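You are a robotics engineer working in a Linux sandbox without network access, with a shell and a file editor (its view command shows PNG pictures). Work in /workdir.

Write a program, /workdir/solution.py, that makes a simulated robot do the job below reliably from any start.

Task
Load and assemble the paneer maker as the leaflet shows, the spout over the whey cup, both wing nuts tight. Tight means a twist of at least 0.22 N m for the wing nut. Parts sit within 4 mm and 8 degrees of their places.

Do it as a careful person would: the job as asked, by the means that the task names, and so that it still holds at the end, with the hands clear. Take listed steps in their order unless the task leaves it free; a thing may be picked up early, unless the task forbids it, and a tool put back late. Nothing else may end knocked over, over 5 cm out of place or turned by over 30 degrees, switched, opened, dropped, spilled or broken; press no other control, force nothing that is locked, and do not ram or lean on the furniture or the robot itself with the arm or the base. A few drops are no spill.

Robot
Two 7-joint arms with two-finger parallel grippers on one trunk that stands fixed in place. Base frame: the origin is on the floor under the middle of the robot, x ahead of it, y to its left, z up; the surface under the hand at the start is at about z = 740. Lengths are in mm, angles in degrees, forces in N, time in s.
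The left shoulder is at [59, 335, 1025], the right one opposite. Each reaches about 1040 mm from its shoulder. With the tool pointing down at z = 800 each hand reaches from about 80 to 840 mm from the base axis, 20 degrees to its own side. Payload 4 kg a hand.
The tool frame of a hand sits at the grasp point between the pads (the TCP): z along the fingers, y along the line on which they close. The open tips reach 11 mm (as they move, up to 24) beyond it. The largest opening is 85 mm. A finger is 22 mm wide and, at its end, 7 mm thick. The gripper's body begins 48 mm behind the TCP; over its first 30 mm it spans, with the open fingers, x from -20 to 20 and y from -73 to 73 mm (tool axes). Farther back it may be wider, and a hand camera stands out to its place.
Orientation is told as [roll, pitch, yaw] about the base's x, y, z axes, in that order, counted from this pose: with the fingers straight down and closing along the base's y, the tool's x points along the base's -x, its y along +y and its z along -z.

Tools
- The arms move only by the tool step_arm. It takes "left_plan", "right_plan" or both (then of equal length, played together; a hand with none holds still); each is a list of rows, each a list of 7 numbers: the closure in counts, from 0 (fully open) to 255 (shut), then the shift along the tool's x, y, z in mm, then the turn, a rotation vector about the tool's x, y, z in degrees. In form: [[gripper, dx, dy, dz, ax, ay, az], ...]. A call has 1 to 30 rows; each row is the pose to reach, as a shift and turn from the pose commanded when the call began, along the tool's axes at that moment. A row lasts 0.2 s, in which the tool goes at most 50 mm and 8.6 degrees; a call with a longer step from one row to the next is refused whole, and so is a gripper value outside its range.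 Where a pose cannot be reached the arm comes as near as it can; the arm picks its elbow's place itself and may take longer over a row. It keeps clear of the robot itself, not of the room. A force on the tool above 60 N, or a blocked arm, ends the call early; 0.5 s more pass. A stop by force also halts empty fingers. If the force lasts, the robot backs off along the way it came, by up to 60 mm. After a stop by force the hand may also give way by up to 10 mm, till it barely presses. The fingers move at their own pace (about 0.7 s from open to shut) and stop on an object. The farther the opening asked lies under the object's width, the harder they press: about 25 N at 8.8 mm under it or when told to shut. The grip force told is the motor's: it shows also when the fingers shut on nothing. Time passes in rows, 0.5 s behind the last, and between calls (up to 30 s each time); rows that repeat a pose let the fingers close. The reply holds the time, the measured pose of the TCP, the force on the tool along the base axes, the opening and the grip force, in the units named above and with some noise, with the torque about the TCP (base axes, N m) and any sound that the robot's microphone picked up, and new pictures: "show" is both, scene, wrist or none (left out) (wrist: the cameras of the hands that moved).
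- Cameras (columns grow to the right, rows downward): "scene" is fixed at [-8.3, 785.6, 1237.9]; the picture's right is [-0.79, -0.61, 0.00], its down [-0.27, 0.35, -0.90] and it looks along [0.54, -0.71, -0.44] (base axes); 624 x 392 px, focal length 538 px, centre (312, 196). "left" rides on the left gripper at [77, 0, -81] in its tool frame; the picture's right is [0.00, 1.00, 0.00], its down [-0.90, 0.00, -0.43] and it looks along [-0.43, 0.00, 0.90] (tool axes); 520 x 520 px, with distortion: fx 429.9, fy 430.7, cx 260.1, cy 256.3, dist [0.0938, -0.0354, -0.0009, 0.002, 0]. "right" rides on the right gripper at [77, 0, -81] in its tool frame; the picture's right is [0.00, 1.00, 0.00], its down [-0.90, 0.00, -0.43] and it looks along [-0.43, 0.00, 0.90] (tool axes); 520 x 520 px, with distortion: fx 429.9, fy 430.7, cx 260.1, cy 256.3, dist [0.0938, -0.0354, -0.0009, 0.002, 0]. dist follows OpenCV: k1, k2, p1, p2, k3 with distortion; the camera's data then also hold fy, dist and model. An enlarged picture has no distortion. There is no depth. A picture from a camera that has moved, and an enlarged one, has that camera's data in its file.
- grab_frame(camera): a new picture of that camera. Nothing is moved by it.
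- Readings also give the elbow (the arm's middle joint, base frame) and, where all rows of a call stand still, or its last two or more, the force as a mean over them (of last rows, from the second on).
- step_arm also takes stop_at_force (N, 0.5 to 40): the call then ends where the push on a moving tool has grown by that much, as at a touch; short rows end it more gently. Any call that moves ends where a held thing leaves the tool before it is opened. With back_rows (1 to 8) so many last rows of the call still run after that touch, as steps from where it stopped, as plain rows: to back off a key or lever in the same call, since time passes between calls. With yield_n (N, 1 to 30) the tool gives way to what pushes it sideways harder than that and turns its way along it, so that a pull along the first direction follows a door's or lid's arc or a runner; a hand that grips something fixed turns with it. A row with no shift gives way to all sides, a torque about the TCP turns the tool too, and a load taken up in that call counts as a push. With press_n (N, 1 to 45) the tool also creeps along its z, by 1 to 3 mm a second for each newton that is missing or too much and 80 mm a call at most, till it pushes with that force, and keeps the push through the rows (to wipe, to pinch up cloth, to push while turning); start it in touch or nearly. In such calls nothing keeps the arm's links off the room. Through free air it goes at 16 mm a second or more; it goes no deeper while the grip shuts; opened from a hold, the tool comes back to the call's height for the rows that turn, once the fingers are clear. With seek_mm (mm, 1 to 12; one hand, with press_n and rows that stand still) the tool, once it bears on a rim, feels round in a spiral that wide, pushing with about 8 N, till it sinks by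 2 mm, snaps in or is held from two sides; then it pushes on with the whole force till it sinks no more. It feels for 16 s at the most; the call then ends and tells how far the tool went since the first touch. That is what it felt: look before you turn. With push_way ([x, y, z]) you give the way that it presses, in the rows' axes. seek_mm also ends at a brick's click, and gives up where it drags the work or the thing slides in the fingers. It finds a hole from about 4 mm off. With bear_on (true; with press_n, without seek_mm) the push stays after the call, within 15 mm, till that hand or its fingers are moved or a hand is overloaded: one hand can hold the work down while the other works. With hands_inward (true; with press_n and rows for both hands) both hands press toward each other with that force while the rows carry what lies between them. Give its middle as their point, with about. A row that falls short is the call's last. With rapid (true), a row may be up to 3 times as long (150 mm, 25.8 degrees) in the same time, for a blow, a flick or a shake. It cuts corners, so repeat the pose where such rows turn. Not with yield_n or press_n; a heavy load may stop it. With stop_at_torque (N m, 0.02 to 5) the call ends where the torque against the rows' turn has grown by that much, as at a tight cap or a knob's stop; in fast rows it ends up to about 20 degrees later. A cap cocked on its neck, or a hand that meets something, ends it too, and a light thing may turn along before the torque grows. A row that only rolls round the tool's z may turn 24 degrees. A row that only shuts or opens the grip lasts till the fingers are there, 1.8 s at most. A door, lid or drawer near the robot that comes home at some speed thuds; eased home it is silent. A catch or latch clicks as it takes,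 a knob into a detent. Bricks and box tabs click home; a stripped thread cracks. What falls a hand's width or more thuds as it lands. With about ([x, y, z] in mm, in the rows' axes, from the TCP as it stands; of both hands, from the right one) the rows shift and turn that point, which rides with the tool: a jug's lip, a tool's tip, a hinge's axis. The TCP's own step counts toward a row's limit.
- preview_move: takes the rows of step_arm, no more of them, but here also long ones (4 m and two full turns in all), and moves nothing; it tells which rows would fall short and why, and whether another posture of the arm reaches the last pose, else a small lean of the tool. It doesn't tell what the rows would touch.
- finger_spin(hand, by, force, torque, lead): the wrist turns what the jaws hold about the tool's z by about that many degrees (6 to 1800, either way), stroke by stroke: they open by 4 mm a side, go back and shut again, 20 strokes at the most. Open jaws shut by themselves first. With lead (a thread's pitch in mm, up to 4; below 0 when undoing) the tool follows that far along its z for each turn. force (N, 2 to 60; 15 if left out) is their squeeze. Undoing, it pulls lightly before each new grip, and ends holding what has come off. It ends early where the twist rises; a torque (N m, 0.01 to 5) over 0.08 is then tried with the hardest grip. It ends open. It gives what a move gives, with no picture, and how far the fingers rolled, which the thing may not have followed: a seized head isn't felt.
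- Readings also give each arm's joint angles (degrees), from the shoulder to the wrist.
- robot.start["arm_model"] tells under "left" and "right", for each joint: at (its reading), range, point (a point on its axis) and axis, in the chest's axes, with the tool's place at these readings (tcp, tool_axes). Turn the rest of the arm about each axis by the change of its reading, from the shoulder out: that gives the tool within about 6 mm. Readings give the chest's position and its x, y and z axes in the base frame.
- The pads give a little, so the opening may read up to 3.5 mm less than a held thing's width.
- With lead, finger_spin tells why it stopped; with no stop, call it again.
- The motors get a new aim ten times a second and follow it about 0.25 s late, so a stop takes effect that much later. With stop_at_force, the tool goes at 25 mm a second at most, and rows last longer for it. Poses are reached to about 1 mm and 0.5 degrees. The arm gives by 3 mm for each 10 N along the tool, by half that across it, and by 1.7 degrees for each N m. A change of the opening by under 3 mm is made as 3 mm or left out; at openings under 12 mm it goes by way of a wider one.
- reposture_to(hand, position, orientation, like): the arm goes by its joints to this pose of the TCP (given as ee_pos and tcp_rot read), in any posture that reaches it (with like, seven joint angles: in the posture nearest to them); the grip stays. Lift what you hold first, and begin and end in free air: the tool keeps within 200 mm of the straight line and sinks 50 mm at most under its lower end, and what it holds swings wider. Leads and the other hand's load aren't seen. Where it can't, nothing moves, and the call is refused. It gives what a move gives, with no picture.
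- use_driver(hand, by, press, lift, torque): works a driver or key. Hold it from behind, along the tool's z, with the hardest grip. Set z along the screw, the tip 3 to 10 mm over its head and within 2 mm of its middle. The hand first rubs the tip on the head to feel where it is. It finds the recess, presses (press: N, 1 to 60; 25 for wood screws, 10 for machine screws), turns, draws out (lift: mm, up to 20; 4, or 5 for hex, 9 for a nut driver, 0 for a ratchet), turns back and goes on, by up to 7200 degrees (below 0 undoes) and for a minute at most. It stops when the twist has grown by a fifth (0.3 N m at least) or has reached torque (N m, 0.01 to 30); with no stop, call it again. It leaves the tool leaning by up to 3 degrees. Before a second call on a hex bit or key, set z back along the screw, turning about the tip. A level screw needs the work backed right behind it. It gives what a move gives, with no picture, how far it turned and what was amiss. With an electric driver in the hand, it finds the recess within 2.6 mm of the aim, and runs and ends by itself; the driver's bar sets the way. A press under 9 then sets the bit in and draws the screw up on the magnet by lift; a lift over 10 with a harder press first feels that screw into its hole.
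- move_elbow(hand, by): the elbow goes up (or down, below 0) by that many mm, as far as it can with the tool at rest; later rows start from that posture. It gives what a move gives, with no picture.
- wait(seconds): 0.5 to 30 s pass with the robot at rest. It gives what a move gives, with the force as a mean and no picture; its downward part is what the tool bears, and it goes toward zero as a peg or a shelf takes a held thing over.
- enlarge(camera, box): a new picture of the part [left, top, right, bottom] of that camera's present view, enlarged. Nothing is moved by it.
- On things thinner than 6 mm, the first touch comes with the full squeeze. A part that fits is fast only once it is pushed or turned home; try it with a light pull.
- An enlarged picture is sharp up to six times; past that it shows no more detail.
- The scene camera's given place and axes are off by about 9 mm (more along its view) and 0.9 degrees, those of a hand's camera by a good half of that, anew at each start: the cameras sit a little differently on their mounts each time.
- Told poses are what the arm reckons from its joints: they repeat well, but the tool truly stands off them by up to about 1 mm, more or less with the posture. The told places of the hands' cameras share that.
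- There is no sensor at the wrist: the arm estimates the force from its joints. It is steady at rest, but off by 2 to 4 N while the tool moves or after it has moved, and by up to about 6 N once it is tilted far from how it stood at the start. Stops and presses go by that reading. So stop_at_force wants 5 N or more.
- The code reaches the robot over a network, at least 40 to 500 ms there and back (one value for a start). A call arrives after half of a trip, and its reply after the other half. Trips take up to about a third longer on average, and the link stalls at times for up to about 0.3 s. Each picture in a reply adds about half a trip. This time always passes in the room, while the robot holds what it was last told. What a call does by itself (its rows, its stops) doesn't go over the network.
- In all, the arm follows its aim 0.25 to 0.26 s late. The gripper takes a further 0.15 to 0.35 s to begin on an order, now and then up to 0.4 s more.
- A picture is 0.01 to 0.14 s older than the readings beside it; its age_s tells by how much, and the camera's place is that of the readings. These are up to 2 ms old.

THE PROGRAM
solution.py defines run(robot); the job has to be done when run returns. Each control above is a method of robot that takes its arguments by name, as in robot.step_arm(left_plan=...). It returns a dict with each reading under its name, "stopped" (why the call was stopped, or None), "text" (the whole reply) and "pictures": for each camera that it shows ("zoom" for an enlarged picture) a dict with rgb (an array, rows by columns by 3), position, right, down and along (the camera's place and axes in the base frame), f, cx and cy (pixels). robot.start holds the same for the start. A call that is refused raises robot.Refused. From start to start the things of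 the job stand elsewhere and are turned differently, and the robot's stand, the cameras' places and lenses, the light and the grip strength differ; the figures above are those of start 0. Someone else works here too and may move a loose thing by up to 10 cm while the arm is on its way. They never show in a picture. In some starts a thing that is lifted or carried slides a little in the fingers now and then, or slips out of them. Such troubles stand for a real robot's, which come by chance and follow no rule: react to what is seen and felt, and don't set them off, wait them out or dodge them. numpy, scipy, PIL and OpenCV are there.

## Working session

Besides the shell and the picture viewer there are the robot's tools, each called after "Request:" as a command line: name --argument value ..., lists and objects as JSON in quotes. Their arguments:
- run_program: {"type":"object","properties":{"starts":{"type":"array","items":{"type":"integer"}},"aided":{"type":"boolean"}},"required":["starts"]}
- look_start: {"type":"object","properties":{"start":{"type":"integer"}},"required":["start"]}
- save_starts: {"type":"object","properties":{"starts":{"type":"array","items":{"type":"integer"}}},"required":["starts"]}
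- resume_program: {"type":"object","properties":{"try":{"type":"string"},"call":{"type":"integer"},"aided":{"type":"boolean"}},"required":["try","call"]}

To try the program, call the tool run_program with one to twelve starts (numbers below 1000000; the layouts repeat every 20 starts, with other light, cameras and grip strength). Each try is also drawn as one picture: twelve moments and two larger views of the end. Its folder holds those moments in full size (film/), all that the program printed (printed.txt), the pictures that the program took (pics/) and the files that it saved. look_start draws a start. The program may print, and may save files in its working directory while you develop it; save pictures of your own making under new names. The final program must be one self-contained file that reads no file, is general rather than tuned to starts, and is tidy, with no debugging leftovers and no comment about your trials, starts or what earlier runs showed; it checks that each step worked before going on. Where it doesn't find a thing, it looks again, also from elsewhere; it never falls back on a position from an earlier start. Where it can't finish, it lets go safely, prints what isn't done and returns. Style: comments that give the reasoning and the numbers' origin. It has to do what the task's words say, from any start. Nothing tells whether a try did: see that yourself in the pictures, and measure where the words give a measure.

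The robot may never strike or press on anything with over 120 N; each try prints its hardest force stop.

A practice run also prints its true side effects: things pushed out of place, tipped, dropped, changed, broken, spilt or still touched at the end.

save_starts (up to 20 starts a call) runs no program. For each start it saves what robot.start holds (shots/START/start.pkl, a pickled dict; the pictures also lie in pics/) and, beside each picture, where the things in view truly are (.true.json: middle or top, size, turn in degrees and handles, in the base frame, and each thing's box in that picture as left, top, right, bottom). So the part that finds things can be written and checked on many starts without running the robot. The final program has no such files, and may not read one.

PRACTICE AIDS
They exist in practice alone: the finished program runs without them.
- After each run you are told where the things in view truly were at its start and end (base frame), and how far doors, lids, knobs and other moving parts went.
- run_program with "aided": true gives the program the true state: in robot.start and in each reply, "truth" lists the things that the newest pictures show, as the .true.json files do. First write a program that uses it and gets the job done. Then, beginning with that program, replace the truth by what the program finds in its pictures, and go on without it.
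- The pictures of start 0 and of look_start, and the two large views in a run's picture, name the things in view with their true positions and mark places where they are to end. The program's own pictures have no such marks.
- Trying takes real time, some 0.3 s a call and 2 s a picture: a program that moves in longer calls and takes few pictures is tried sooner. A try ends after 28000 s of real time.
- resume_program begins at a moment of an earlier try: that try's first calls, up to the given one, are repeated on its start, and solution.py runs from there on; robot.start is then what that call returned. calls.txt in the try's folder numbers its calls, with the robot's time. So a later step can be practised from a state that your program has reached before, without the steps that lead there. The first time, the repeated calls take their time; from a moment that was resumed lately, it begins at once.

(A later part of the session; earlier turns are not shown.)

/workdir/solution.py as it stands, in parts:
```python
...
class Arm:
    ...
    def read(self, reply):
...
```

```bash
cd /workdir && cmp solution.py tmp/solution_073.py && echo same && wc solution.py && python -c "import ast;ast.parse(open('solution.py').read());print('ok')" && grep -n -i -E "trial|start [0-9]|earlier run|debug|open\(|pickle|truth|imwrite|\.save\(" solution.py | head -20; ls; ls tries 2>/dev/null | tail -5
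```

```text
same
  2350  15554 123677 solution.py
ok
__pycache__
build.sh
dev
final.sh
old
pics
runs
shots
solution.py
src
start0
tmp
```

```bash
cd /workdir && grep -n "def \|^class " src/60_worker* src/70_job* src/50_plan* src/65_nuts*
```

```text
src/60_worker.py:11:def sight_lines(distance):
src/60_worker.py:18:def level_axes(tool):
src/60_worker.py:23:def descent(seat, height, place):
src/60_worker.py:34:class Worker(Arm):
src/60_worker.py:37:    def __init__(self, robot, side, bench):
src/60_worker.py:48:    def parking(self):
src/60_worker.py:53:    def load(self, pose):
src/60_worker.py:57:    def look(self, things=(), margin=0.0):
src/60_worker.py:62:    def room(self, pose):
src/60_worker.py:67:    def easy_pose(self, near, height):
src/60_worker.py:72:    def raised(self, pose, height, slant=0.0):
src/60_worker.py:80:    def route(self, end):
src/60_worker.py:101:    def untangle(self):
src/60_worker.py:107:    def travel(self, end):
src/60_worker.py:119:    def park(self):
src/60_worker.py:123:    def tour(self, thing, distance=230):
src/60_worker.py:151:    def empty(self):
src/60_worker.py:155:    def calm_squeeze(self):
src/60_worker.py:164:    def reluctance(self, grasp):
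src/60_worker.py:169:    def check_hold(self):
src/60_worker.py:178:    def feel_to(self, poses):
src/60_worker.py:184:    def way_inward(self):
src/60_worker.py:202:    def pick(self, part, plan):
src/60_worker.py:240:    def drag(self, part, plan):
src/60_worker.py:253:    def measure_hold(self, view):
src/60_worker.py:261:        def fitted(sunk, swung, reach, spread):
src/60_worker.py:275:    def hover(self, place, release):
src/60_worker.py:283:        def serves(pose):
src/60_worker.py:289:        def slant(pose):
src/60_worker.py:295:    def lined_up(self, place, goal):
src/60_worker.py:305:    def lower(self, release, place):
src/60_worker.py:324:    def let_go(self, rise):
src/60_worker.py:330:    def put_down_here(self):
src/70_job.py:11:class Job:
src/70_job.py:14:    def __init__(self, robot):
src/70_job.py:22:    def engage(self, worker):
src/70_job.py:28:    def nearest_worker(self, point):
src/70_job.py:33:    def set_up(self):
src/70_job.py:48:    def overview(self, worker, aside):
src/70_job.py:56:    def find_fixture(self, kind, views):
src/70_job.py:58:        def plausible(places):
src/70_job.py:62:        def under_eye(places, view):
src/70_job.py:76:    def survey(self, middle, kinds, spilt):
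src/70_job.py:94:    def find(self, kind):
src/70_job.py:97:        def known(least):
src/70_job.py:115:    def examine(self, part):
src/70_job.py:129:    def measure_base(self, views=(), close=()):
src/70_job.py:161:    def plans(self, part, place, workers):
src/70_job.py:164:        def cheapest(planner, *details, some=workers):
src/70_job.py:168:        def by_way_of(spots, grip):
src/70_job.py:191:    def fetch(self, place):
src/70_job.py:221:    def sight_goal(self, place, release):
src/70_job.py:240:    def put(self, place):
src/70_job.py:267:    def put_aside(self):
src/70_job.py:281:    def inspect(self, place, part):
src/70_job.py:295:    def stack_upset(self):
src/70_job.py:317:    def fit_part(self, place):
src/70_job.py:340:    def tighten(self, place):
src/70_job.py:355:    def do(self):
src/70_job.py:365:    def undone(self):
src/70_job.py:369:    def clear_hands(self):
src/70_job.py:381:def run(robot):
src/50_plan.py:5:class Grip:
src/50_plan.py:11:    def __init__(self, width, top, bites, spots=((0, np.eye(4)),), most_lean=150, asides=(0, 7, -7), press=11, soft=False):
src/50_plan.py:16:    def styles(self):
src/50_plan.py:61:def crowding(worker, pose, part, width, sweep):
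src/50_plan.py:76:def easiest(worker, poses, passes, more_cost, limit):
src/50_plan.py:90:def plan_release(worker, part, grip, style, place, limit=np.inf):
src/50_plan.py:95:    def more_cost(pose):      # the flatter the camera looks, the less it tells about where the place is
src/50_plan.py:102:def right_way_up(part):
src/50_plan.py:112:def plan_transfer(worker, part, grip, place):
src/50_plan.py:115:    def more_cost(pose):      # lifted off the floor, the tips tell how near they come to a board's edge
src/50_plan.py:147:def way_out(bench, part, place):
src/50_plan.py:151:    def gap_at(way):
src/50_plan.py:154:    def free(way):
src/50_plan.py:158:    def hemmed_in(way):      # the share of the room that the hand needs which is taken, and a little for the way
src/50_plan.py:171:def plan_drag(worker, part, way):
src/50_plan.py:183:def as_it_lies(part, most_tilt):
src/65_nuts.py:16:def fork_pose(worker, nut):
src/65_nuts.py:28:def follow_nut(worker, nut):
src/65_nuts.py:40:def rolled(start, pose):
src/65_nuts.py:45:def turn_gently(worker, angle, idle):
src/65_nuts.py:61:def screw_down(worker, nut):
```

```bash
cd /workdir && cat src/60_worker.py
```

```text
# ---------------------------------------------------------------- an arm at work

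TOUCH = 7.0               # N; the force reading wanders by up to 4 N while the arm moves
TRAVEL_HEIGHT = 890.0     # the TCP crosses the table no lower, so that a held hoop clears a standing one
SCATTER = 170.0           # so far a part may bounce or roll if it falls from the posts' height


@functools.cache
def sight_lines(distance):
    """Directions to look in, and for each the tool poses that look at the origin that way."""
    directions = [-pose[:3, 2] for pose in leaning((0, 1), (20, 8), (36, 12), (52, 12))]
    return np.array(directions), np.array([[aimed_at(np.zeros(3), direction, distance, roll)
                                            for roll in range(0, 360, 30)] for direction in directions])


def level_axes(tool):
    """The level directions along the pads, toward the camera, and across them."""
    return level(heading(tool[:3, 1]) + np.array([90, 0]))


def descent(seat, height, place):
    """The poses from a height down to a seat. Under its thread a post leaves a bore only 0.6 mm of play,
    which is about as much as the arm strays, so there the way winds slowly round."""
    poses = [shift(0, 0, height) @ seat] * 2
    while height > 0:
        narrow = place.on_post and abs(place.entry - THREAD - height) < 4
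        height = max(0, height - (0.35 if narrow else 1.8))
        poses.append(shift(height * EZ + 0.6 * narrow * level(60.0 * len(poses))) @ seat)
    return poses


class Worker(Arm):
    """An arm that minds what stands on the table, and moves parts."""

    def __init__(self, robot, side, bench):
        super().__init__(robot, side, bench.wall)
        self.bench = bench
        self.held = None      # the part in the jaws, with its pose in the tool frame
        self.grip = None      # how it is held
        self.missed = []      # the grasps that have failed since the last good one
        self.chance = np.random.default_rng(0)

    # -------- getting about

    @property
    def parking(self):
        """High before the shoulder or farther out, so that the other arm has the base to itself."""
        out = max([SHOULDER[1], *(self.sign * board.middle[1] + 100 for board in self.bench.boards)])
        return shift(310, self.sign * out, 1100) @ turn(180 * EZ) @ FINGERS_DOWN

    def load(self, pose):
        """What the hand holds at this pose, as a list."""
        return [Thing(self.held.shape, pose @ self.held.pose, self.held.score)] if self.held else []

    def look(self, things=(), margin=0.0):
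        view = super().look(things, margin)
        view.screens += self.load(view.tool)
        return view

    def room(self, pose):
        opening, things = round(self.opening), self.bench.things()
        return min(thing.gap(things) for thing in (Thing(fingers(opening), pose), Thing(hand_body(opening), pose),
                                                   self.forearm(pose), *self.load(pose)))

    def easy_pose(self, near, height):
        """An upright pose in the middle of the joints' ranges, toward a point but never outward."""
        out = self.sign * min(self.sign * heading(near - self.shoulder), 0)
        return shift(*(self.shoulder + 420 * level(out))[:2], height) @ turn((out + 180) * EZ) @ FINGERS_DOWN

    def raised(self, pose, height, slant=0.0):
        """The pose lifted to a height, at a slant away from the base, then drawn to the middle of the joints'
        ranges as far as it needs."""
        away = level(heading(carry(pose, -100 * EZ) - self.bench.base.middle))
        pose = shift(max(0, height - pose[2, 3]) * (EZ + slant * away)) @ pose
        poses = [pose] + between(pose, self.easy_pose(carry(pose, -WRIST_TO_TCP * EZ), pose[2, 3]), 10, 4)
        return poses[np.argmax(self.leeway(poses) > -1)]

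    def route(self, end):
        """Poses that lead up, across and down to the end, at the least height that is clear; else None."""
        start, step = self.aim, 30 if self.held else 40
        tight = min(self.room(start), self.room(end), 5) - 1.5      # going up or down, no worse than at the ends
        lowest = min(start[2, 3], end[2, 3])
        if length((end - start)[:2, 3]) > 60:
            lowest = max(lowest, TRAVEL_HEIGHT)
        heights = np.arange(lowest, max(lowest, 1140) + 1, 35)
        detours = [], [self.easy_pose(end[:3, 3], 1100)]
        for margin, slant, detour, height in itertools.product((12, 4), (0, 0.35), detours, heights):
            corners = [start, self.raised(start, height, slant), *detour, self.raised(end, height, slant), end]
            legs = [self.way(a, b, step) for a, b in itertools.pairwise(corners)]
            if None in legs:
                continue
            across = [corners[1]] + sum(legs[1:-1], [])
            if (all(self.room(pose) > margin for pose in across[::-4] + across)
                    and all(self.room(pose) > tight for pose in legs[0] + legs[-1])):
                # The arm follows a row late, so each corner is given twice to keep it from being cut.
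                return [pose for leg, a in zip(legs, corners) if not np.allclose(a, leg[-1]) for pose in leg + leg[-1:]]
        return None

    def untangle(self):
        """The arm picks its own posture and can work itself into a corner; high up, it takes the planned one."""
        self.move(self.raised(self.aim, CLEAR_HEIGHT + 50), 30)
        if self.room(self.pose) >= FAR:
            self.reposture(self.easy_pose(self.pose[:3, 3], CLEAR_HEIGHT + 50))

    def travel(self, end):
        for again in (False, True):
            if again or abs(self.joints[2]) > 75:
                self.untangle()
            poses = self.route(end)
            arrived = poses is not None and self.play(poses)
            self.check_hold()
            if arrived:
                return
            trace("stuck", dict(note=(poses is None, self.stopped, self.joints)))
        raise Setback("the arm cannot get there")

    def park(self):
        if length((self.pose - self.parking)[:3, 3]) > 20:
            self.travel(self.parking)

    def tour(self, thing, distance=230):
        """Stop at two places from which the camera sees a thing, at least 33 degrees apart."""
        directions, poses = (np.concatenate(pair) for pair in zip(sight_lines(distance), sight_lines(distance + 90)))
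        poses = shift(thing.middle) @ poses
        hidden = np.zeros(len(directions))
        points = thing.skin[::len(thing.shape.skin) // 60 + 1]
        for index, direction in enumerate(directions):
            hidden[index] = np.any([other.blocks(points, thing.middle - distance * direction)
                                    for other in self.bench.blockers(thing)], 0).mean()
        # A little chance makes a second look differ from the first.
        costs = 4 * hidden + 0.8 * (np.arange(len(hidden)) >= len(hidden) / 2) + 0.4 * self.chance.random(len(hidden))
        costs = (costs + 1 + directions[:, 2])[:, None] + self.strain(poses.reshape(-1, 4, 4)).reshape(len(poses), -1) / 2
        for _ in range(2):
            turning = np.linalg.norm(poses[..., :3, :3] - self.pose[:3, :3], axis=(2, 3)) / 2
            for index in zip(*np.unravel_index(np.argsort(costs + turning, None), costs.shape)):
                if costs[index] == np.inf:
                    raise Setback("there is no place to look from")
                if self.room(poses[index]) > 18:
                    break
            self.travel(poses[index])
            if not self.held:
                self.set_opening(FULL_OPENING)      # out of the picture
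            yield
            costs[directions @ directions[index[0]] > np.cos(np.radians(33))] = np.inf

    # -------- taking and putting

    @property
    def empty(self):
        """Free jaws read 0.3 N at most; those shut on nothing read a force, but no opening."""
        return self.squeeze < 0.45 or self.opening < 1.5

    def calm_squeeze(self):
        """The squeeze on curd, which takes a moment to yield; meanwhile the jaws may hunt to and fro."""
        for _ in range(8):
            before = self.opening
            self.read(self.robot.wait(seconds=0.5))
            if abs(self.opening - before) < 0.8 and self.squeeze < 5:
                break
        return self.squeeze

    def reluctance(self, grasp):
        """A cost for a grasp that is much like one that has failed."""
        return 4 * sum(length((grasp - old)[:3, 3]) < 12 and length(turn_vector(inverse(grasp) @ old)) < 15
                       for old in self.missed)

    def check_hold(self):
        """A part that has left the jaws is noted as lying somewhere under them."""
        if self.held and self.empty:      # the squeeze also drops for a moment when a part only slides
            self.read(self.robot.wait(seconds=0.5) | {"stopped": self.stopped})
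        if self.held and self.empty:
            part, = self.load(self.pose)
            self.held = None
            raise Lost(f"the {part.shape.name} is not in the fingers", part)

    def feel_to(self, poses):
        """Go slowly through the poses till something is in the way. Returns how much of the way is left."""
        self.play(poses, stop_at_force=TOUCH)
        self.check_hold()
        return length((poses[-1] - self.pose)[:3, 3]) if self.stopped else 0.0

    def way_inward(self):
        """Poses that bring a part taken near the table's edge over a free spot farther in, before it is lifted high.
        It passes just over the tallest kind of part that is still loose, wherever that may stand by now."""
        bench, start = self.bench, self.aim
        part, = self.load(start)
        if bench.from_edge(part.middle) > SCATTER - 30 or start[2, 3] > TRAVEL_HEIGHT:
            return []
        tallest = max(2 * kind.half_size[2] for kind in PARTS if bench.wanted(kind))
        least = max(0, TABLE + BOARD_THICKNESS + tallest + 18 - part.skin[:, 2].min())
        spots = [spot.pose[:3, 3] for spot in bench.free_spots(part, part.middle)]
        spots = [spot for spot in spots if bench.from_edge(spot) > SCATTER]
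        for rise, spot in itertools.product((least, least + 25), spots[:8]):
            lifted = shift(0, 0, rise) @ start
            across = [lifted] + between(lifted, shift((spot - part.middle) * [1, 1, 0]) @ lifted, 20)
            if self.leeway(across).min() > 0 and all(self.room(pose) > 12 for pose in across):
                return between(start, lifted, 20) + across
        return []

    def pick(self, part, plan):
        bench, grip = self.bench, plan.grip
        self.missed.append(plan.grasp)
        self.set_opening(max(grip.width + 2 * plan.sweep, 13))     # under 12 mm the jaws go by way of a wider opening
        self.travel(plan.grasp @ shift(0, 0, -BACK_OFF))
        view = self.look([part], 10)
        seen = fit(part, [view], bench.blockers(part), 2.5, (2, 2, 0.1, 1, 1, 2))
        trace("pregrasp", locals())
        if seen.score < 0.35 * part.score:
            raise Setback(f"the {part.shape.name} is no longer where it was")
        grasp = shift((seen.middle - part.middle) / 2) @ plan.grasp      # both looks count alike
        close = grasp @ shift(0, 0, -6)
        left = self.feel_to(between(self.aim, close, 4) + between(close, grasp, 1.5))
        if left > 2.5:
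            self.move(grasp @ shift(0, 0, -BACK_OFF), 10)
            raise Setback(f"the fingers met something {left:.0f} mm short of the {part.shape.name}")
        if left:
            self.move(shift(0, 0, 0.8) @ self.aim, 2)
        self.set_opening(grip.ask)
        if grip.soft and self.calm_squeeze() < 1.1:      # cakes differ; 3 mm is the jaws' least step
            self.set_opening(grip.ask - 3.1)
            self.calm_squeeze()
        trace("grip", locals())
        if self.empty or not (grip.soft or -6 < self.opening - grip.width < 3):
            width = self.opening
            self.set_opening(max(width, grip.width) + 10)
            self.move(grasp @ shift(0, 0, -BACK_OFF), 10)
            raise Setback(f"the jaws closed to {width:.0f} mm, which is not the {part.shape.name}")
        bench.loose.remove(part)
        self.grip, self.missed = grip, []
        self.held = Thing(part.shape, inverse(self.pose) @ grasp @ inverse(plan.style), part.score)
        self.held.pose[1, 3] = inverse(plan.style)[1, 3]       # the jaws have centred it
        self.move(shift(0, 0, BACK_OFF) @ self.aim, 8)
        self.check_hold()
        self.play(self.way_inward())
        trace("inward", dict(note=(self.pose[:3, 3].round(), self.stopped, self.force)))
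        self.check_hold()

    def drag(self, part, plan):
        """Slide a part along, with the shut fingertips pressed on its top."""
        way = (plan.release - plan.grasp)[:3, 3]
        self.missed.append(plan.grasp)
        self.set_opening(0)
        self.travel(shift(0, 0, 15) @ plan.grasp)
        self.feel_to(between(self.aim, plan.grasp, 2))
        end = shift(way + unit(way)) @ self.aim      # arm and fingers give by a millimetre
        self.play([self.aim] * 4 + between(self.aim, end, 1.5), press_n=TOUCH, push_way=(-self.aim[2, :3]).tolist())
        self.move(shift(0, 0, 25) @ self.aim, 6)
        self.aim = self.pose      # the press has changed the commanded height
        part.pose = shift(way) @ part.pose

    def measure_hold(self, view):
        """See how the part sits in the jaws. It can slide along the pads and swing between them."""
        held, grip = self.held, self.grip
        squashed = np.diag([1, self.opening / grip.width if grip.soft else 1, 1, 1]) @ held.pose
        pinch = (tip_reach(self.opening) - 3) * EZ
        view = copy.copy(view)
        view.screens = view.screens[:1]      # the fingers alone

        def fitted(sunk, swung, reach, spread):
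            pose = shift(0, 0, -sunk) @ view.tool @ turned_about(pinch, swung * EY) @ squashed
            return fit(Thing(held.shape, pose), [view], [], reach, spread, view.tool[:3, :3])

        # One picture tells little about the distance, so the depth in the jaws is kept unless the part has moved.
        seen = fitted(0, 0, 2, (0.6, 0.25, 0.08, 0.4, 1, 0.6))
        if seen.score < 0.7 * held.score or length(seen.middle - carry(view.tool @ squashed, held.shape.middle)) > 1:
            other = best_of(fitted(sunk, swung, 3.5, (3, 1, 3, 2, 8, 3)) for sunk in (0, 3, 6, 10) for swung in (0, 15, -15))
            if other.score > 1.15 * seen.score + 0.03:
                seen = other
        trace("hold", locals())
        if seen.score > GLIMPSED:
            held.pose = inverse(view.tool) @ seen.pose @ inverse(squashed) @ held.pose

    def hover(self, place, release):
        """The poses over a place to look from; aside of it if the held part would hide the guides.
        A post is first looked at from as nearly above as can be, where its height does not matter."""
        above = shift(0, 0, place.entry + LOOK_HEIGHT) @ release
        tops = [guide.skin[guide.shape.skin[:, 2] > guide.shape.skin[:, 2].max() - 1] for guide in self.bench.guides(place)]
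        poses = [shift(aside @ level_axes(release)) @ above
                 for aside in sorted(itertools.product(range(-80, 81, 10), repeat=2), key=length) if tops]

        def serves(pose):
            eye, screens = (pose @ MOUNT)[:3, 3], [*self.load(pose), Thing(fingers(round(self.opening)), pose)]
            hidden = min(np.any([~in_frame(pose, top), *(screen.blocks(top, eye) for screen in screens)], 0).mean()
                         for top in tops)
            return hidden < (0.1 if place.on_post else 0.6) and self.leeway(pose)[0] > -3 and self.room(pose) > 5

        def slant(pose):
            return min(angle_between((pose @ MOUNT)[:3, 3] - top.mean(0), EZ) for top in tops)

        choices = [sorted(poses, key=slant), poses] if place.on_post else [poses]
        return [next(filter(serves, some), above) for some in choices]

    def lined_up(self, place, goal):
        """The tool pose, nearest to the present one, that has the held part at the goal."""
        now = self.pose @ self.held.pose
        if place.spins is ALL_ROUND:
            wanted = turn(swing(now[:3, 2], goal[:3, 2])) @ now
            wanted[:3, 3] = goal[:3, 3]
        else:
            wanted = max(goal @ place.spins, key=lambda pose: (pose * now)[:3, :3].sum())
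        return wanted @ inverse(self.held.pose)

    def lower(self, release, place):
        """Lower the held part to its seat. Returns False, back at the height to look from, if it will not go."""
        entry = place.entry
        above = shift(0, 0, entry + 4) @ release
        arrived = self.play(between(self.aim, shift(0, 0, 8) @ above, 10, 3) + [above] * 2)
        self.check_hold()
        if not arrived:
            return False
        # A part that catches is tried a little aside, first along the pads, where its hold is least sure.
        for nudge in [(0, 0), (-1, 0), (1, 0), (0, 1), (0, -1), (-1, -1), (-1, 1), (1, 1), (1, -1), (2, 0), (-2, 0)]:
            seat = shift(0.8 * np.array(nudge) @ level_axes(release) + 0.3 * EZ) @ release
            left = self.feel_to(descent(seat, self.aim[2, 3] + 2.5 * any(nudge) - seat[2, 3], place))
            trace("lower", locals())
            if left <= 2.5 or self.grip.soft:      # curd is never pushed twice
                return True
        self.move(shift(0, 0, entry + LOOK_HEIGHT) @ release, 6)
        self.check_hold()
        return False

    def let_go(self, rise):
        """Open the jaws and draw the hand up."""
        self.held = None
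        self.set_opening(max(self.grip.width, self.opening, 10) + 2 * RELEASE)
        self.move(shift(0, 0, rise) @ self.aim, 8)

    def put_down_here(self):
        """Lower the held part till it bears on something, and let go."""
        self.feel_to(between(self.aim, shift(0, 0, TABLE - self.aim[2, 3]) @ self.aim, 4))
        self.let_go(BACK_OFF)
```

```bash
cd /workdir && cat src/70_job.py
```

```text
# ---------------------------------------------------------------- the job

ATTEMPTS, SEARCHES = 20, 3      # for one part; a search goes over the whole table
RESTACKINGS = 3
EASY = 14      # plans that cost more than this hold the part badly, or pass close by other things
SPOT = Shape(Tube(100, 0, 1))      # a patch of the table to look at


class Job:
    """The leaflet's steps, done by one arm at a time."""

    def __init__(self, robot):
        self.bench = Bench()
        self.workers = [Worker(robot, side, self.bench) for side in ("left", "right")]
        self.worker = self.workers[0]
        self.base_seen_by = None
        self.tight_nuts = self.restackings = 0
        self.drags = self.searches = 0      # that the present part has taken

    def engage(self, worker):
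        if worker is not self.worker:
            self.worker.park()
            self.worker = worker
        return worker

    def nearest_worker(self, point):
        return min(self.workers, key=lambda worker: length((point - worker.shoulder)[:2]) - 80 * (worker is self.worker))

    # -------- finding things

    def set_up(self):
        for worker in self.workers:
            worker.move(shift(0, 0, 1120 - worker.pose[2, 3]) @ worker.pose, 40)
            worker.reposture(worker.parking)
        points, views = [], []
        for worker in self.workers:
            points.append(calibrate(worker))
            views += self.overview(worker, 0)
        self.bench.leaflet = leaflet_from(np.vstack(points))
        self.bench.base = self.find_fixture(BASE, views)
        self.bench.boards = [self.find_fixture(kind, views) for kind in LAID_OUT]
        self.bench.place_wall()
        for board in self.bench.boards:
            self.survey(board.middle, LAID_OUT[board.shape], spilt=False)

    def overview(self, worker, aside):
        """Pictures of an arm's half of the table, from above all that stands there."""
        poses = [aimed_at(np.array([x + aside, worker.sign * (y - aside), TABLE]), (0, worker.sign * slant, -1), 450, 180)
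                 for y, slant in ((120, 0), (380, 0.12)) for x in (640, 420)]
        views = [worker.look() for pose in poses if worker.reposture(pose)]
        worker.reposture(worker.parking)
        return views

    def find_fixture(self, kind, views):
        """The base or a board in the overview, or else in new ones from other places."""
        def plausible(places):
            """A board lies beside the base, some 300 mm off. A table's corner with the floor beyond looks much like one."""
            return kind is BASE or np.abs(np.linalg.norm((places - self.bench.base.middle)[..., :2], axis=-1) - 310) < 130

        def under_eye(places, view):
            away = np.array([np.linalg.norm(places - other.eye, axis=1) for other in views])
            return (away[views.index(view)] < away.min(0) + 12) & plausible(places)

        for aside in (50, -50, 90, None):
            found = [thing for thing in sightings(kind, kind.rests, TABLE, views, self.bench.blockers(), under_eye)
                     if plausible(thing.middle)]
            trace("fixture", locals())
            if found and found[0].score > SEEN:
                return found[0]
            if aside:
                views = [view for worker in self.workers for view in self.overview(worker, aside)]
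        raise Setback(f"the {kind.name} is nowhere to be seen")

    def survey(self, middle, kinds, spilt):
        """Look for parts round a point of the table; if they may have been spilt, in any pose."""
        bench, worker = self.bench, self.engage(self.nearest_worker(middle))
        views = []
        for _ in worker.tour(Thing(SPOT, shift(*middle[:2], TABLE + BOARD_THICKNESS)), 440):
            views += [worker.look()] + (worker.look_in_quarters() if min(kind.radius for kind in kinds) < 25 else [])
        for index, board in enumerate(bench.boards):
            if length((board.middle - middle)[:2]) < 100:
                seen = unmistaken(checked(board, views, bench.blockers(), 6), views, bench.blockers(), 12)
                bench.boards[index] = seen if seen.score > SEEN else board
        others = [bench.leaflet, bench.base, *bench.fitted.values()]
        found = []
        for kind, (height, bears) in itertools.product(kinds, bench.floors()[:None if spilt else 1]):
            found += sightings(kind, kind.rests + kind.spills * spilt, height, views, others,
                               lambda places, view: (np.abs(places - middle)[:, :2].max(1) < 210) & bears(places))
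        bench.take_stock(found)
        trace("survey", locals())

    def find(self, kind):
        """A loose part of this kind, first one that lies in the way on the base. A missing one is looked for
        where it was last; if none at all is known, the search widens."""
        def known(least):
            return [part for part in bench.loose if part.shape is kind and part.score > least]

        bench = self.bench
        last = [(part.middle, bench.wanted(kind)) for part in bench.lost if part.shape is kind][-1:]
        own, other = (board.middle for board in sorted(bench.boards, key=lambda board: kind not in LAID_OUT[board.shape]))
        wider = [own, bench.base.middle, other, own + 150 * unit(own - other), other + 150 * unit(other - own),
                 own + 150 * EX, other + 150 * EX]
        for spot, enough in last + [(spot, 1) for spot in wider]:
            if len(known(SEEN)) < enough and all(length((spot - done)[:2]) > 70 for done in bench.searched):
                bench.searched.append(spot)
                self.survey(spot, [kind], spilt=True)
        if not known(GLIMPSED):
            bench.searched = []
            self.searches += 1
            raise Setback(f"no {kind.name} is to be seen")
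        return max(known(GLIMPSED), key=lambda part: part.score + (part.gap([bench.base, *bench.fitted.values()]) < 2))

    def examine(self, part):
        """Look closely at a loose part from two sides, and put it on record as seen."""
        bench, worker = self.bench, self.worker
        views = [worker.look([part], 18) for _ in worker.tour(part)]
        seen = right_way_up(recognise(part, views, bench.blockers(part)))
        trace("examine", locals())
        bench.loose.remove(part)
        sure = SEEN * (1.5 if part.shape is NUT else 1)      # other steel things can pass for half a nut
        if seen.score < sure or seen.gap(bench.firm) < -9 or seen.gap(bench.things()) > 5 or bench.already_fitted(seen):
            bench.doubts.append(part)
            raise Lost(f"the {part.shape.name} is not where it seemed to be", part)
        bench.loose.append(seen)
        return seen

    def measure_base(self, views=(), close=()):
        """Measure the base with the arm at work. It stands loose, so it may have shifted, a little or far."""
        bench, worker = self.bench, self.worker
        seen = checked(bench.base, views, bench.blockers(bench.base), 6)
        for distance in (300, 440):
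            if seen.score > SEEN:
                break
            views = [worker.look() for _ in worker.tour(bench.base, distance)]
            seen = checked(bench.base, views, bench.blockers(bench.base), 10)
            if seen.score <= SEEN:
                anywhere = sightings(BASE, BASE.rests, TABLE, views, [bench.leaflet], lambda places, view: True)
                seen = best_of([seen, *anywhere])
        if not bench.marks:      # this is the first close look, and the overview may have shown too little of it
            seen = unmistaken(seen, views, bench.blockers(bench.base), 6)
        trace("base", locals())
        if seen.score <= SEEN:
            raise Setback("the base is nowhere to be seen")
        bench.move_base(seen)
        bench.move_base(checked(seen, views, bench.blockers(seen), 2.5))
        for place in (AT_RING, AT_PINS):
            mark = bench.marks.setdefault(place, Thing(place.kind, bench.goal(place)))
            others = bench.blockers(bench.base)
            for pair in filter(None, (close, views)):
                if all(view.shows(mark.skin, others).mean() > 0.6 for view in pair):
                    seen = fit(mark, pair, others, 2, (1, 1, 1, 0.01, 0.01, 0.01))
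                    bench.marks[place] = seen if seen.score > SEEN else mark
                    trace("mark", locals())
                    break
        self.base_seen_by = worker

    # -------- fitting a part

    def plans(self, part, place, workers):
        """What to do with a part, the best first, and None where a way fails: take it to its place, else to a
        spot where it can be taken better, else get hold of it anyhow, else slide it free, which may tip it."""
        def cheapest(planner, *details, some=workers):
            plans = filter(None, [planner(worker, *details) for worker in some])
            return min(plans, key=lambda plan: plan.cost + 1.5 * (plan.worker is not self.worker), default=None)

        def by_way_of(spots, grip):
            for spot in spots if hold(grip) else ():
                aside = cheapest(plan_transfer, part, grip, spot)
                laid = aside and Thing(kind, aside.release @ inverse(aside.style))
                onward = aside and cheapest(plan_transfer, laid, GRIPS[kind], place, some=self.workers)
                if onward and onward.cost < EASY:
                    return aside
            return None

        bench, kind = self.bench, part.shape
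        hold = functools.cache(lambda grip: cheapest(plan_transfer, part, grip, None))
        yield cheapest(plan_transfer, part, GRIPS[kind], place)
        if not place:
            return
        near = (bench.goal(place)[:3, 3] + part.middle + self.nearest_worker(part.middle).parking[:3, 3]) / 3
        yield by_way_of(bench.free_spots(part, near)[:24:4], GRIPS[kind])
        if kind is NUT:
            yield by_way_of(bench.edge_spots(part, near)[:24], SIDE_GRIPS[NUT][0])
        yield from map(hold, (*SIDE_GRIPS.get(kind, ()), GRIPS[kind]))
        way = way_out(bench, part, place)
        if way is not None and self.drags < 4:
            yield cheapest(plan_drag, part, way)

    def fetch(self, place):
        """Take up a part for this place, or what lies on it. Returns where it is to go next, if anywhere in particular."""
        needed = self.find(place.kind)
        part = self.bench.top_of_heap(needed)
        place = place if part is needed else None
        worker, workers = self.nearest_worker(part.middle), self.workers
        while True:
            # The arms' frames differ by a millimetre or two, so each goes by its own pictures.
            if self.engage(worker) is not self.base_seen_by:
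                self.measure_base()
            part = self.examine(part)
            if place and self.bench.sits(place, part):
                self.bench.loose.remove(part)
                return self.bench.count_as_fitted(place, part)
            plan = next(filter(None, self.plans(part, place, workers)), None)
            if not plan:
                part.score /= 2      # its twin gets its turn first, which may make room
                raise Setback(f"there is no way to take the {part.shape.name}")
            trace("plan", locals())
            if plan.worker is worker:
                break
            worker, workers = plan.worker, [plan.worker]
        self.bench.searched = []
        if plan.grip:
            worker.pick(part, plan)
        else:
            self.drags += 1
            worker.drag(part, plan)
        return plan.place

    def sight_goal(self, place, release):
        """With the held part over its place, measure both from where the hand stands, so that the errors of
        arm and camera cancel. Returns the goal, or None if the base is no longer there."""
        bench, worker = self.bench, self.worker
        guides, views = bench.guides(place), []
        for pose in worker.hover(place, release):
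            worker.travel(pose)
            views.append(worker.look(worker.load(worker.pose) + guides, 8))
        view = views[-1]
        worker.measure_hold(view)
        if not guides:
            return place.pose
        spread = (1, 1, 1 if place.on_post else 0.3, 0.01, 0.01, 0.01)
        seen = [fit(guide, views, bench.blockers(bench.base), 2.5, spread) for guide in guides]
        moved = np.average([new.middle - old.middle for new, old in zip(seen, guides)], 0,
                           [(new.score + 1e-3) ** 2 * view.scale_at(new.middle) ** 4 for new in seen])
        trace("goal", locals())
        return shift(moved) @ bench.goal(place) if best_of(seen).score > GLIMPSED and length(moved) < 3 else None

    def put(self, place):
        """Set the held part down at a place. Returns it as it was left."""
        worker = self.worker
        for again in range(3):
            release = plan_release(worker, worker.held, worker.grip, inverse(worker.held.pose), place)[1]
            if release is None:
                break
            goal = self.sight_goal(place, release)
            if goal is None and again:      # the guides are hidden, but the base has just been measured
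                goal = self.bench.goal(place)
            if goal is not None:
                release = worker.lined_up(place, goal)
                if (worker.leeway(release)[0] < -4
                        or crowding(worker, release, worker.held, worker.grip.width, 0.0) == np.inf):
                    continue
                part, = worker.load(release)
                try:
                    seated = worker.lower(release, place)
                except Lost:
                    seated = True      # from right over its place it has most likely fallen in; a look will tell
                if seated:
                    worker.let_go(place.entry + LOOK_HEIGHT + 10)
                    self.bench.loose.append(part)
                    return part
            self.measure_base()
        raise Setback(f"the {place.kind.name} does not go into its place")

    def put_aside(self):
        """Lay the held part on a free spot, from as low as can be: upright if the hand can, else so that it is
        easy to take again, else as it hangs."""
        bench, worker = self.bench, self.worker
        part, = worker.load(worker.pose)
        near = (worker.pose + worker.parking)[:3, 3] / 2
        manners = (90, ONE_WAY), (180, EITHER_WAY if part.shape is BAR else ALL_ROUND[::4])
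        for lying in [None] + [(shift(0, 0, fall) @ as_it_lies(part, tilt), spins)
                               for tilt, spins in manners for fall in (0, 4, 10, 20, 40)]:
            for spot in bench.free_spots(part, near, lying)[:60:2]:
                if plan_release(worker, worker.held, worker.grip, inverse(worker.held.pose), spot)[1] is not None:
                    return self.put(spot)
        raise Setback("there is no free spot on the boards")

    def inspect(self, place, part):
        """See that a part sits at its place, and count it as fitted if so."""
        bench, worker = self.bench, self.worker
        for _ in range(3):
            wide, close = zip(*[(worker.look(), worker.look([part, *bench.guides(place)], 10)) for _ in worker.tour(part)])
            self.measure_base(wide, close)
            seen = right_way_up(recognise(part, close, bench.blockers(part)))
            trace("inspect", locals())
            if bench.sits(place, seen):
                bench.loose.remove(part)
                bench.count_as_fitted(place, seen)
                return
        raise Setback(f"the {part.shape.name} does not sit right")

    def stack_upset(self):
        """Look at the open stack from aside. A layer that has been pushed off counts as loose again, with those on it."""
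        bench, worker = self.bench, self.worker
        places = bench.open_stack()
        if not places or self.restackings == RESTACKINGS:
            return False
        layers = [bench.fitted[place] for place in places]
        wide, close = zip(*[(worker.look(), worker.look(layers, 25)) for _ in worker.tour(layers[0])])
        self.measure_base(wide, close)
        seen = layers_seen(layers, close, [thing for thing in bench.blockers() if thing not in layers])
        trace("stack", locals())
        for index, (old, new) in enumerate(zip(layers, seen)):
            # Two looks at a layer that has not moved differ by less than 2.5 mm.
            if new.score > SEEN and length((new.middle - old.middle)[:2]) > 2.5 and not bench.sits(places[index], new):
                print(f"Stacking again: the {old.shape.name} has been pushed aside.")
                self.restackings += 1
                bench.loose += seen[index:]
                for place in places[index:]:
                    del bench.fitted[place]
                return True
        return False

    def fit_part(self, place):
        """Get a part into this place, unless an earlier step turns out to be undone."""
        self.drags = self.searches = 0
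        for again in range(ATTEMPTS):
            try:
                if self.worker.held:
                    self.put_aside()
                if (again or place.kind is HOOP) and self.stack_upset():
                    return
                target = self.fetch(place)
                part = target and self.put(target)
                if target is place:
                    self.inspect(place, part)
            except Setback as why:
                print(f"Trying again: {why}.")
                if isinstance(why, Lost):
                    self.bench.lost.append(why.part)
            if place in self.bench.fitted:
                return
            if self.searches == SEARCHES:
                break
        raise Setback(f"the {place.kind.name} could not be fitted")

    def tighten(self, place):
        bench = self.bench
        for _ in range(3):
            try:
                worker = self.engage(min(self.workers, key=lambda one: length(bench.fitted[place].middle - one.shoulder)))
                self.measure_base()
                nut = bench.fitted[place]
                nut = recognise(nut, [worker.look([nut], 10) for _ in worker.tour(nut)], bench.blockers(nut))
                bench.fitted[place] = screw_down(worker, nut)
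                self.tight_nuts += 1
                return
            except Setback as why:
                print(f"Trying again: {why}.")
        raise Setback("a wing nut could not be tightened")

    def do(self):
        self.set_up()
        while len(self.bench.fitted) < len(PLACES):
            place = PLACES[len(self.bench.fitted)]
            trace("step", locals())
            self.fit_part(place)
        trace("step", dict(self=self, place=None))
        for place in PLACES[-2:]:
            self.tighten(place)

    def undone(self):
        return ([f"fitting a {place.kind.name}" for place in PLACES if place not in self.bench.fitted]
                + ["tightening a wing nut"] * (NUT.count - self.tight_nuts))

    def clear_hands(self):
        """Lay down what is still held, and draw the hand back."""
        for lay_down in (self.put_aside, self.worker.put_down_here):
            if self.worker.held:
                with contextlib.suppress(Setback):
                    lay_down()
        try:
            self.worker.park()
        except Setback as why:
            print(f"The hand is not drawn back, as {why}.")


def run(robot):
    job = Job(robot)
    try:
        job.do()
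        print("The paneer maker is loaded and assembled, and both wing nuts are tight.")
    except Setback as why:
        print(f"Stopped, as {why}. Not done: {', '.join(job.undone())}.")
    job.clear_hands()
```

```bash
cd /workdir && cat src/50_plan.py
```

```text
# ---------------------------------------------------------------- how to take hold

class Grip:
    """How a kind of part is held. width: across the jaws. top: the height of the gripped faces' upper end.
    bites: how far the tips reach down these faces, the best first. spots: where on the part, with a cost.
    asides: where along the pads. press: by how much less than the width the jaws are asked to shut;
    from 9 mm on they use their full force."""

    def __init__(self, width, top, bites, spots=((0, np.eye(4)),), most_lean=150, asides=(0, 7, -7), press=11, soft=False):
        self.width, self.top, self.bites, self.spots = width, top, bites, spots
        self.most_lean, self.asides, self.soft, self.ask = most_lean, asides, soft, max(0, width - press)

    def styles(self):
        """(cost, tool pose in the part's frame), cheapest first. The hand may lean about the line on which
        the jaws close; a thin part is then taken near the pads' lower corner."""
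        styles = []
        for (cost, spot), (rank, bite), lean, aside in itertools.product(
                self.spots, enumerate(self.bites), LEANS[np.abs(LEANS) <= self.most_lean], self.asides):
            beyond = max(bite / 2, 4 * (abs(lean) > 50))      # from the side, the tips must pass the part's middle
            pose = (spot @ shift(0, 0, self.top - bite / 2) @ turn(lean * EY) @ FINGERS_DOWN
                    @ shift(aside, 0, beyond - tip_reach(self.width)))
            styles.append((cost + 0.8 * rank + abs(aside) / 12 + min((lean / 25) ** 2, abs(lean) / 21), pose))
        return sorted(styles, key=lambda style: style[0])


LEANS = np.r_[-150:-30:15, -30:30:10, 30:151:15]
GRIPS = {
    CUP: Grip(41, 24.5, (14, 10)),
    # The dish is wider than the jaws open, so they pinch its wall, away from the spout.
    DISH: Grip(3.6, 15.5, (10, 7.5), [(0, turn(a * EZ) @ shift(0, 43.8, 0) @ flip)
                                      for a in range(-150, 151, 15) for flip in EITHER_WAY], most_lean=20),
    DISC: Grip(53.6, 8, (6.5, 5, 3.5)),
    # Curd gives about 0.6 N for each millimetre and is spoilt from 7 N, so 5 mm hold it and do it no harm.
    CAKE: Grip(51.6, 15.5, (11.5, 10, 8), press=5, soft=True),
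    HOOP: Grip(62, 62, (20, 12)),
    FOLLOWER: Grip(50, 36, (12, 8)),
    BAR: Grip(32, 14, (12, 9.5, 7), [(abs(x) / 25, shift(x, 0, 0)) for x in (0, 20, -20, 40, -40)], most_lean=60),
    SEAT: Grip(26, 8, (6.5, 5, 3.5)),
    SPRING: Grip(18, 30, (16, 12)),
    WASHER: Grip(23, 5, (3.8, 2.8)),
    NUT: Grip(39.6, 19.7, (13.5, 11, 8.5), [(0, turn(90 * EZ))])}      # by the ends of its wings
# Grips that only serve to lay a part elsewhere, the surest first. A lying nut tips onto one wing, which leaves a
# finger no room, so it is taken by its ends: best so deep that a pad sits squarely between the wings, else
# by its hub's rim. A bar that stands on its edge is taken by its broad faces.
NUT_ENDS = [(0, shift(0, 0, 8.5) @ turn(90 * EX) @ flip) for flip in EITHER_WAY]
SIDE_GRIPS = {NUT: [Grip(17, HUB_RADIUS, (13, 12), NUT_ENDS, most_lean=20, asides=(0,), press=4),
                    Grip(16.5, HUB_RADIUS, (12, 9, 5), NUT_ENDS, most_lean=60, press=8)],
              BAR: [Grip(14, 16, (20,), [(0, shift(0, 0, 7) @ turn(90 * EX))], most_lean=30)]}
# Ways to come at a part: a cost, how far each finger stands off, and how askew the jaws are. They right the part.
APPROACHES = (0, 6.0, [0]), (1.5, 3.0, [0]), (3, 4.0, [6, -6])
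ROUGH_APPROACHES = *APPROACHES, (5, 5.0, [14, -14]), (7, 6.0, [24, -24])

BACK_OFF = 42.0       # the hand waits and looks so far short of a grasp
LOOK_HEIGHT = 22.0    # from so far above its entry, a held part no longer hides the post under it
RELEASE = 1.5         # each finger opens so far to let go


def crowding(worker, pose, part, width, sweep):
    """A cost for how near the hand comes to other things while it holds a part; infinite where it touches."""
    bench = worker.bench
    slack = 2.0 * (part is worker.held)      # the plan's margins are there to be used once the part is in hand
    tips = Thing(fingers(width, sweep), pose)
    under = tips.gap(bench.firm)
    if under + slack < 0.4:
        return np.inf
    beside = tips.gap([other for other in bench.loose if other is not part])
    above = min(thing.gap(bench.things(part)) for thing in (Thing(hand_body(width + 2 * sweep), pose), worker.forearm(pose)))
    if beside < 1 or above + slack < 4:
        return np.inf
    return 2 * (ramp(under, 0.4, -1.6) + ramp(beside, 10, 1) + ramp(above, 14, 2))


def easiest(worker, poses, passes, more_cost, limit):
    """(cost, pose) for the cheapest of these tool poses, if under the limit. The hand has to reach the
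    poses that it passes on its way to each, too."""
    strain = np.max([worker.strain(some) for some in (poses, *passes)], 0)
    best = np.inf, None
    for index in np.argsort(strain):
        if strain[index] + 0.1 >= min(best[0], limit):
            break
        cost = strain[index] + more_cost(poses[index])
        if cost < min(best[0], limit):
            best = cost, poses[index]
    return best


def plan_release(worker, part, grip, style, place, limit=np.inf):
    """(cost, tool pose) for setting a part down at a place when it is held in this style."""
    goal = worker.bench.goal(place)
    poses = goal @ place.spins @ style

    def more_cost(pose):      # the flatter the camera looks, the less it tells about where the place is
        slant = angle_between((pose @ MOUNT - goal)[:3, 3], EZ)
        return 3 * ramp(slant, 45, 90) * place.on_base + crowding(worker, pose, part, grip.width, RELEASE)

    return easiest(worker, poses, [shift(0, 0, place.entry + LOOK_HEIGHT) @ poses], more_cost, limit)


def right_way_up(part):
    """The part, told with its z upward if both of its ends are alike."""
    if part.shape.either_end_up and part.pose[2, 2] < 0:
        part.pose = part.pose @ turned_about(part.shape.middle, 180 * EX)
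    return part


Plan = collections.namedtuple("Plan", "cost worker place grip style grasp sweep release")


def plan_transfer(worker, part, grip, place):
    """The cheapest way for a hand to take a part to a place in one grip; None if there is none.
    With no place, any way to get hold of the part will do."""
    def more_cost(pose):      # lifted off the floor, the tips tell how near they come to a board's edge
        ledge = Thing(fingers(grip.width, sweep), shift(0, 0, 3) @ pose).gap(worker.bench.firm)
        return penalty + ramp(ledge, 3, 0.4) + worker.reluctance(pose) + crowding(worker, pose, part, grip.width, sweep)

    kind = part.shape
    # Heights from different pictures disagree by a millimetre, so plan with the part right on its support.
    gap = part.gap(worker.bench.firm)
    sink = np.clip(gap, -3, 3) if gap < 6 else 0.0      # higher up, it lies on another loose part
    twins = shift(0, 0, -sink) @ part.pose @ kind.twins
    if kind.either_end_up and tilt_of(part.pose) > 60:
        twins = np.vstack([twins, twins @ turned_about(kind.middle, 180 * EX)])
    pinch = (tip_reach(grip.width) - 3) * EZ
    best, limit = None, np.inf
    for cost, style in grip.styles:
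        for penalty, sweep, skews in APPROACHES if place else ROUGH_APPROACHES:
            poses = np.vstack([twins @ style @ turned_about(pinch, skew * EX) for skew in skews])
            poses = poses[poses[:, 2, 2] < -0.45]
            if cost + penalty >= limit or not len(poses):
                continue
            passes = poses @ shift(0, 0, -BACK_OFF), shift(0, 0, BACK_OFF) @ poses
            taking, grasp = easiest(worker, poses, passes, more_cost, limit - cost)
            if grasp is None:
                continue
            spare = limit - cost - taking
            putting, release = plan_release(worker, part, grip, style, place, spare) if place else (0, grasp)
            if release is not None:
                best = Plan(cost + taking + putting, worker, place, grip, style, shift(0, 0, sink) @ grasp, sweep, release)
                limit = best.cost - 0.3      # only a clearly better way is worth more search
            break
    return best


def way_out(bench, part, place):
    """A level way along which a part can slide to its place, or else into the open; None if there is none."""
    others = bench.things(part)

    def gap_at(way):
        return Thing(part.shape, shift(way + 3 * EZ) @ part.pose).gap(others)      # lifted off what it lies on

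    def free(way):
        return (bench.on_table(part.middle + way - 18 * EX)
                and min(map(gap_at, spaced(0 * way, way, 4))) > min(gap_at(0 * way), 0) - 1)

    def hemmed_in(way):      # the share of the room that the hand needs which is taken, and a little for the way
        return (np.min([other.distance(funnel + way) for other in others], 0) < 1).mean() + length(way) / 1000

    home = (bench.goal(place) - part.pose)[:3, 3]
    if abs(home[2]) < 2.5 and length(home) < 25 and free(home):
        return home * [1, 1, 0]
    funnel = np.vstack([(part.shape.radius + out) * level(range(0, 360, 10)) + (*part.middle[:2], part.skin[:, 2].min() + up)
                        for out, up in ((2, 5), (12, 5), (22, 30), (50, 70), (50, 125))])
    ways = sorted(np.vstack([far * level(range(0, 360, 15)) for far in (10, 20, 35, 50)]), key=hemmed_in)
    way = next(filter(free, ways), None)
    return way if way is not None and hemmed_in(way) < hemmed_in(0 * way) else None


def plan_drag(worker, part, way):
    """The cheapest way for a hand to press on a part's top and slide it so far; None if there is none."""
    top = min(part.skin, key=lambda point: length((point - part.middle)[:2]) - 4 * point[2])
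    leans = leaning((0, 1), (15, 8), (30, 12), (45, 12))
    poses = shift(top) @ np.array([lean @ spin for lean in leans for spin in ALL_ROUND[::3]])
    poses = poses @ FINGERS_DOWN @ shift(0, 0, -tip_reach(0))
    cost, start = easiest(worker, poses, [shift(way) @ poses, shift(0, 0, 25) @ poses],
                          lambda pose: worker.reluctance(pose) + max(crowding(worker, shift(step) @ pose, part, 0, 0.0)
                                                                     for step in spaced(0 * way, way, 12)), np.inf)
    return None if start is None else Plan(cost, worker, None, None, None, start, 0.0, shift(way) @ start)


def as_it_lies(part, most_tilt):
    """The pose of a part that keeps its tilt up to a limit, rests over the origin and has its top toward the robot."""
    pose = turn((180 - heading(part.pose[:, 2])) * EZ) @ shift(-part.middle) @ part.pose
    pose = turn(max(0, tilt_of(pose) - most_tilt) * EY) @ pose
    return shift(0, 0, -carry(pose, part.shape.skin)[:, 2].min()) @ pose
```

```bash
cd /workdir && ls runs | tail -15; d=$(ls -d runs/*073*453* 2>/dev/null | head -1); echo $d; ls $d; cat $d/printed.txt | head -20; wc $d/calls.txt; cat tmp/pp.py
```

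```text
072_start435
072_start438
072_start439
073_start440
073_start441
073_start446
073_start450
073_start452
073_start453
073_start454
073_start456
073_start457
073_start458
073_start463
073_start478
runs/073_start453
calls.txt
film
film.png
pics
printed.txt
solution.py
Trying again: the drain disc does not go into its place.
Trying again: the drain disc does not go into its place.
Trying again: the drain disc does not go into its place.
The paneer maker is loaded and assembled, and both wing nuts are tight.
  893  3572 18924 runs/073_start453/calls.txt
import sys,cv2,glob,os,numpy as np
H,C=int(sys.argv[1]),int(sys.argv[2]);ims=[]
for a in sys.argv[3:]:
    r,s=a.split(':',1);F=sorted(glob.glob('/workdir/runs/%s/pics/*.png'%r.replace('_','_start')),key=lambda f:int(os.path.basename(f).split('_')[0]))
    for f in eval('F['+s+']'):
        i=cv2.resize(cv2.imread(f),(H,H),interpolation=cv2.INTER_AREA);cv2.putText(i,str(F.index(f)),(2,14),0,.5,(0,255,255));ims.append(i)
ims+=[0*ims[0]]*(-len(ims)%C)
cv2.imwrite('/workdir/tmp/m.png',np.vstack([np.hstack(ims[i:i+C]) for i in range(0,len(ims),C)]))
```

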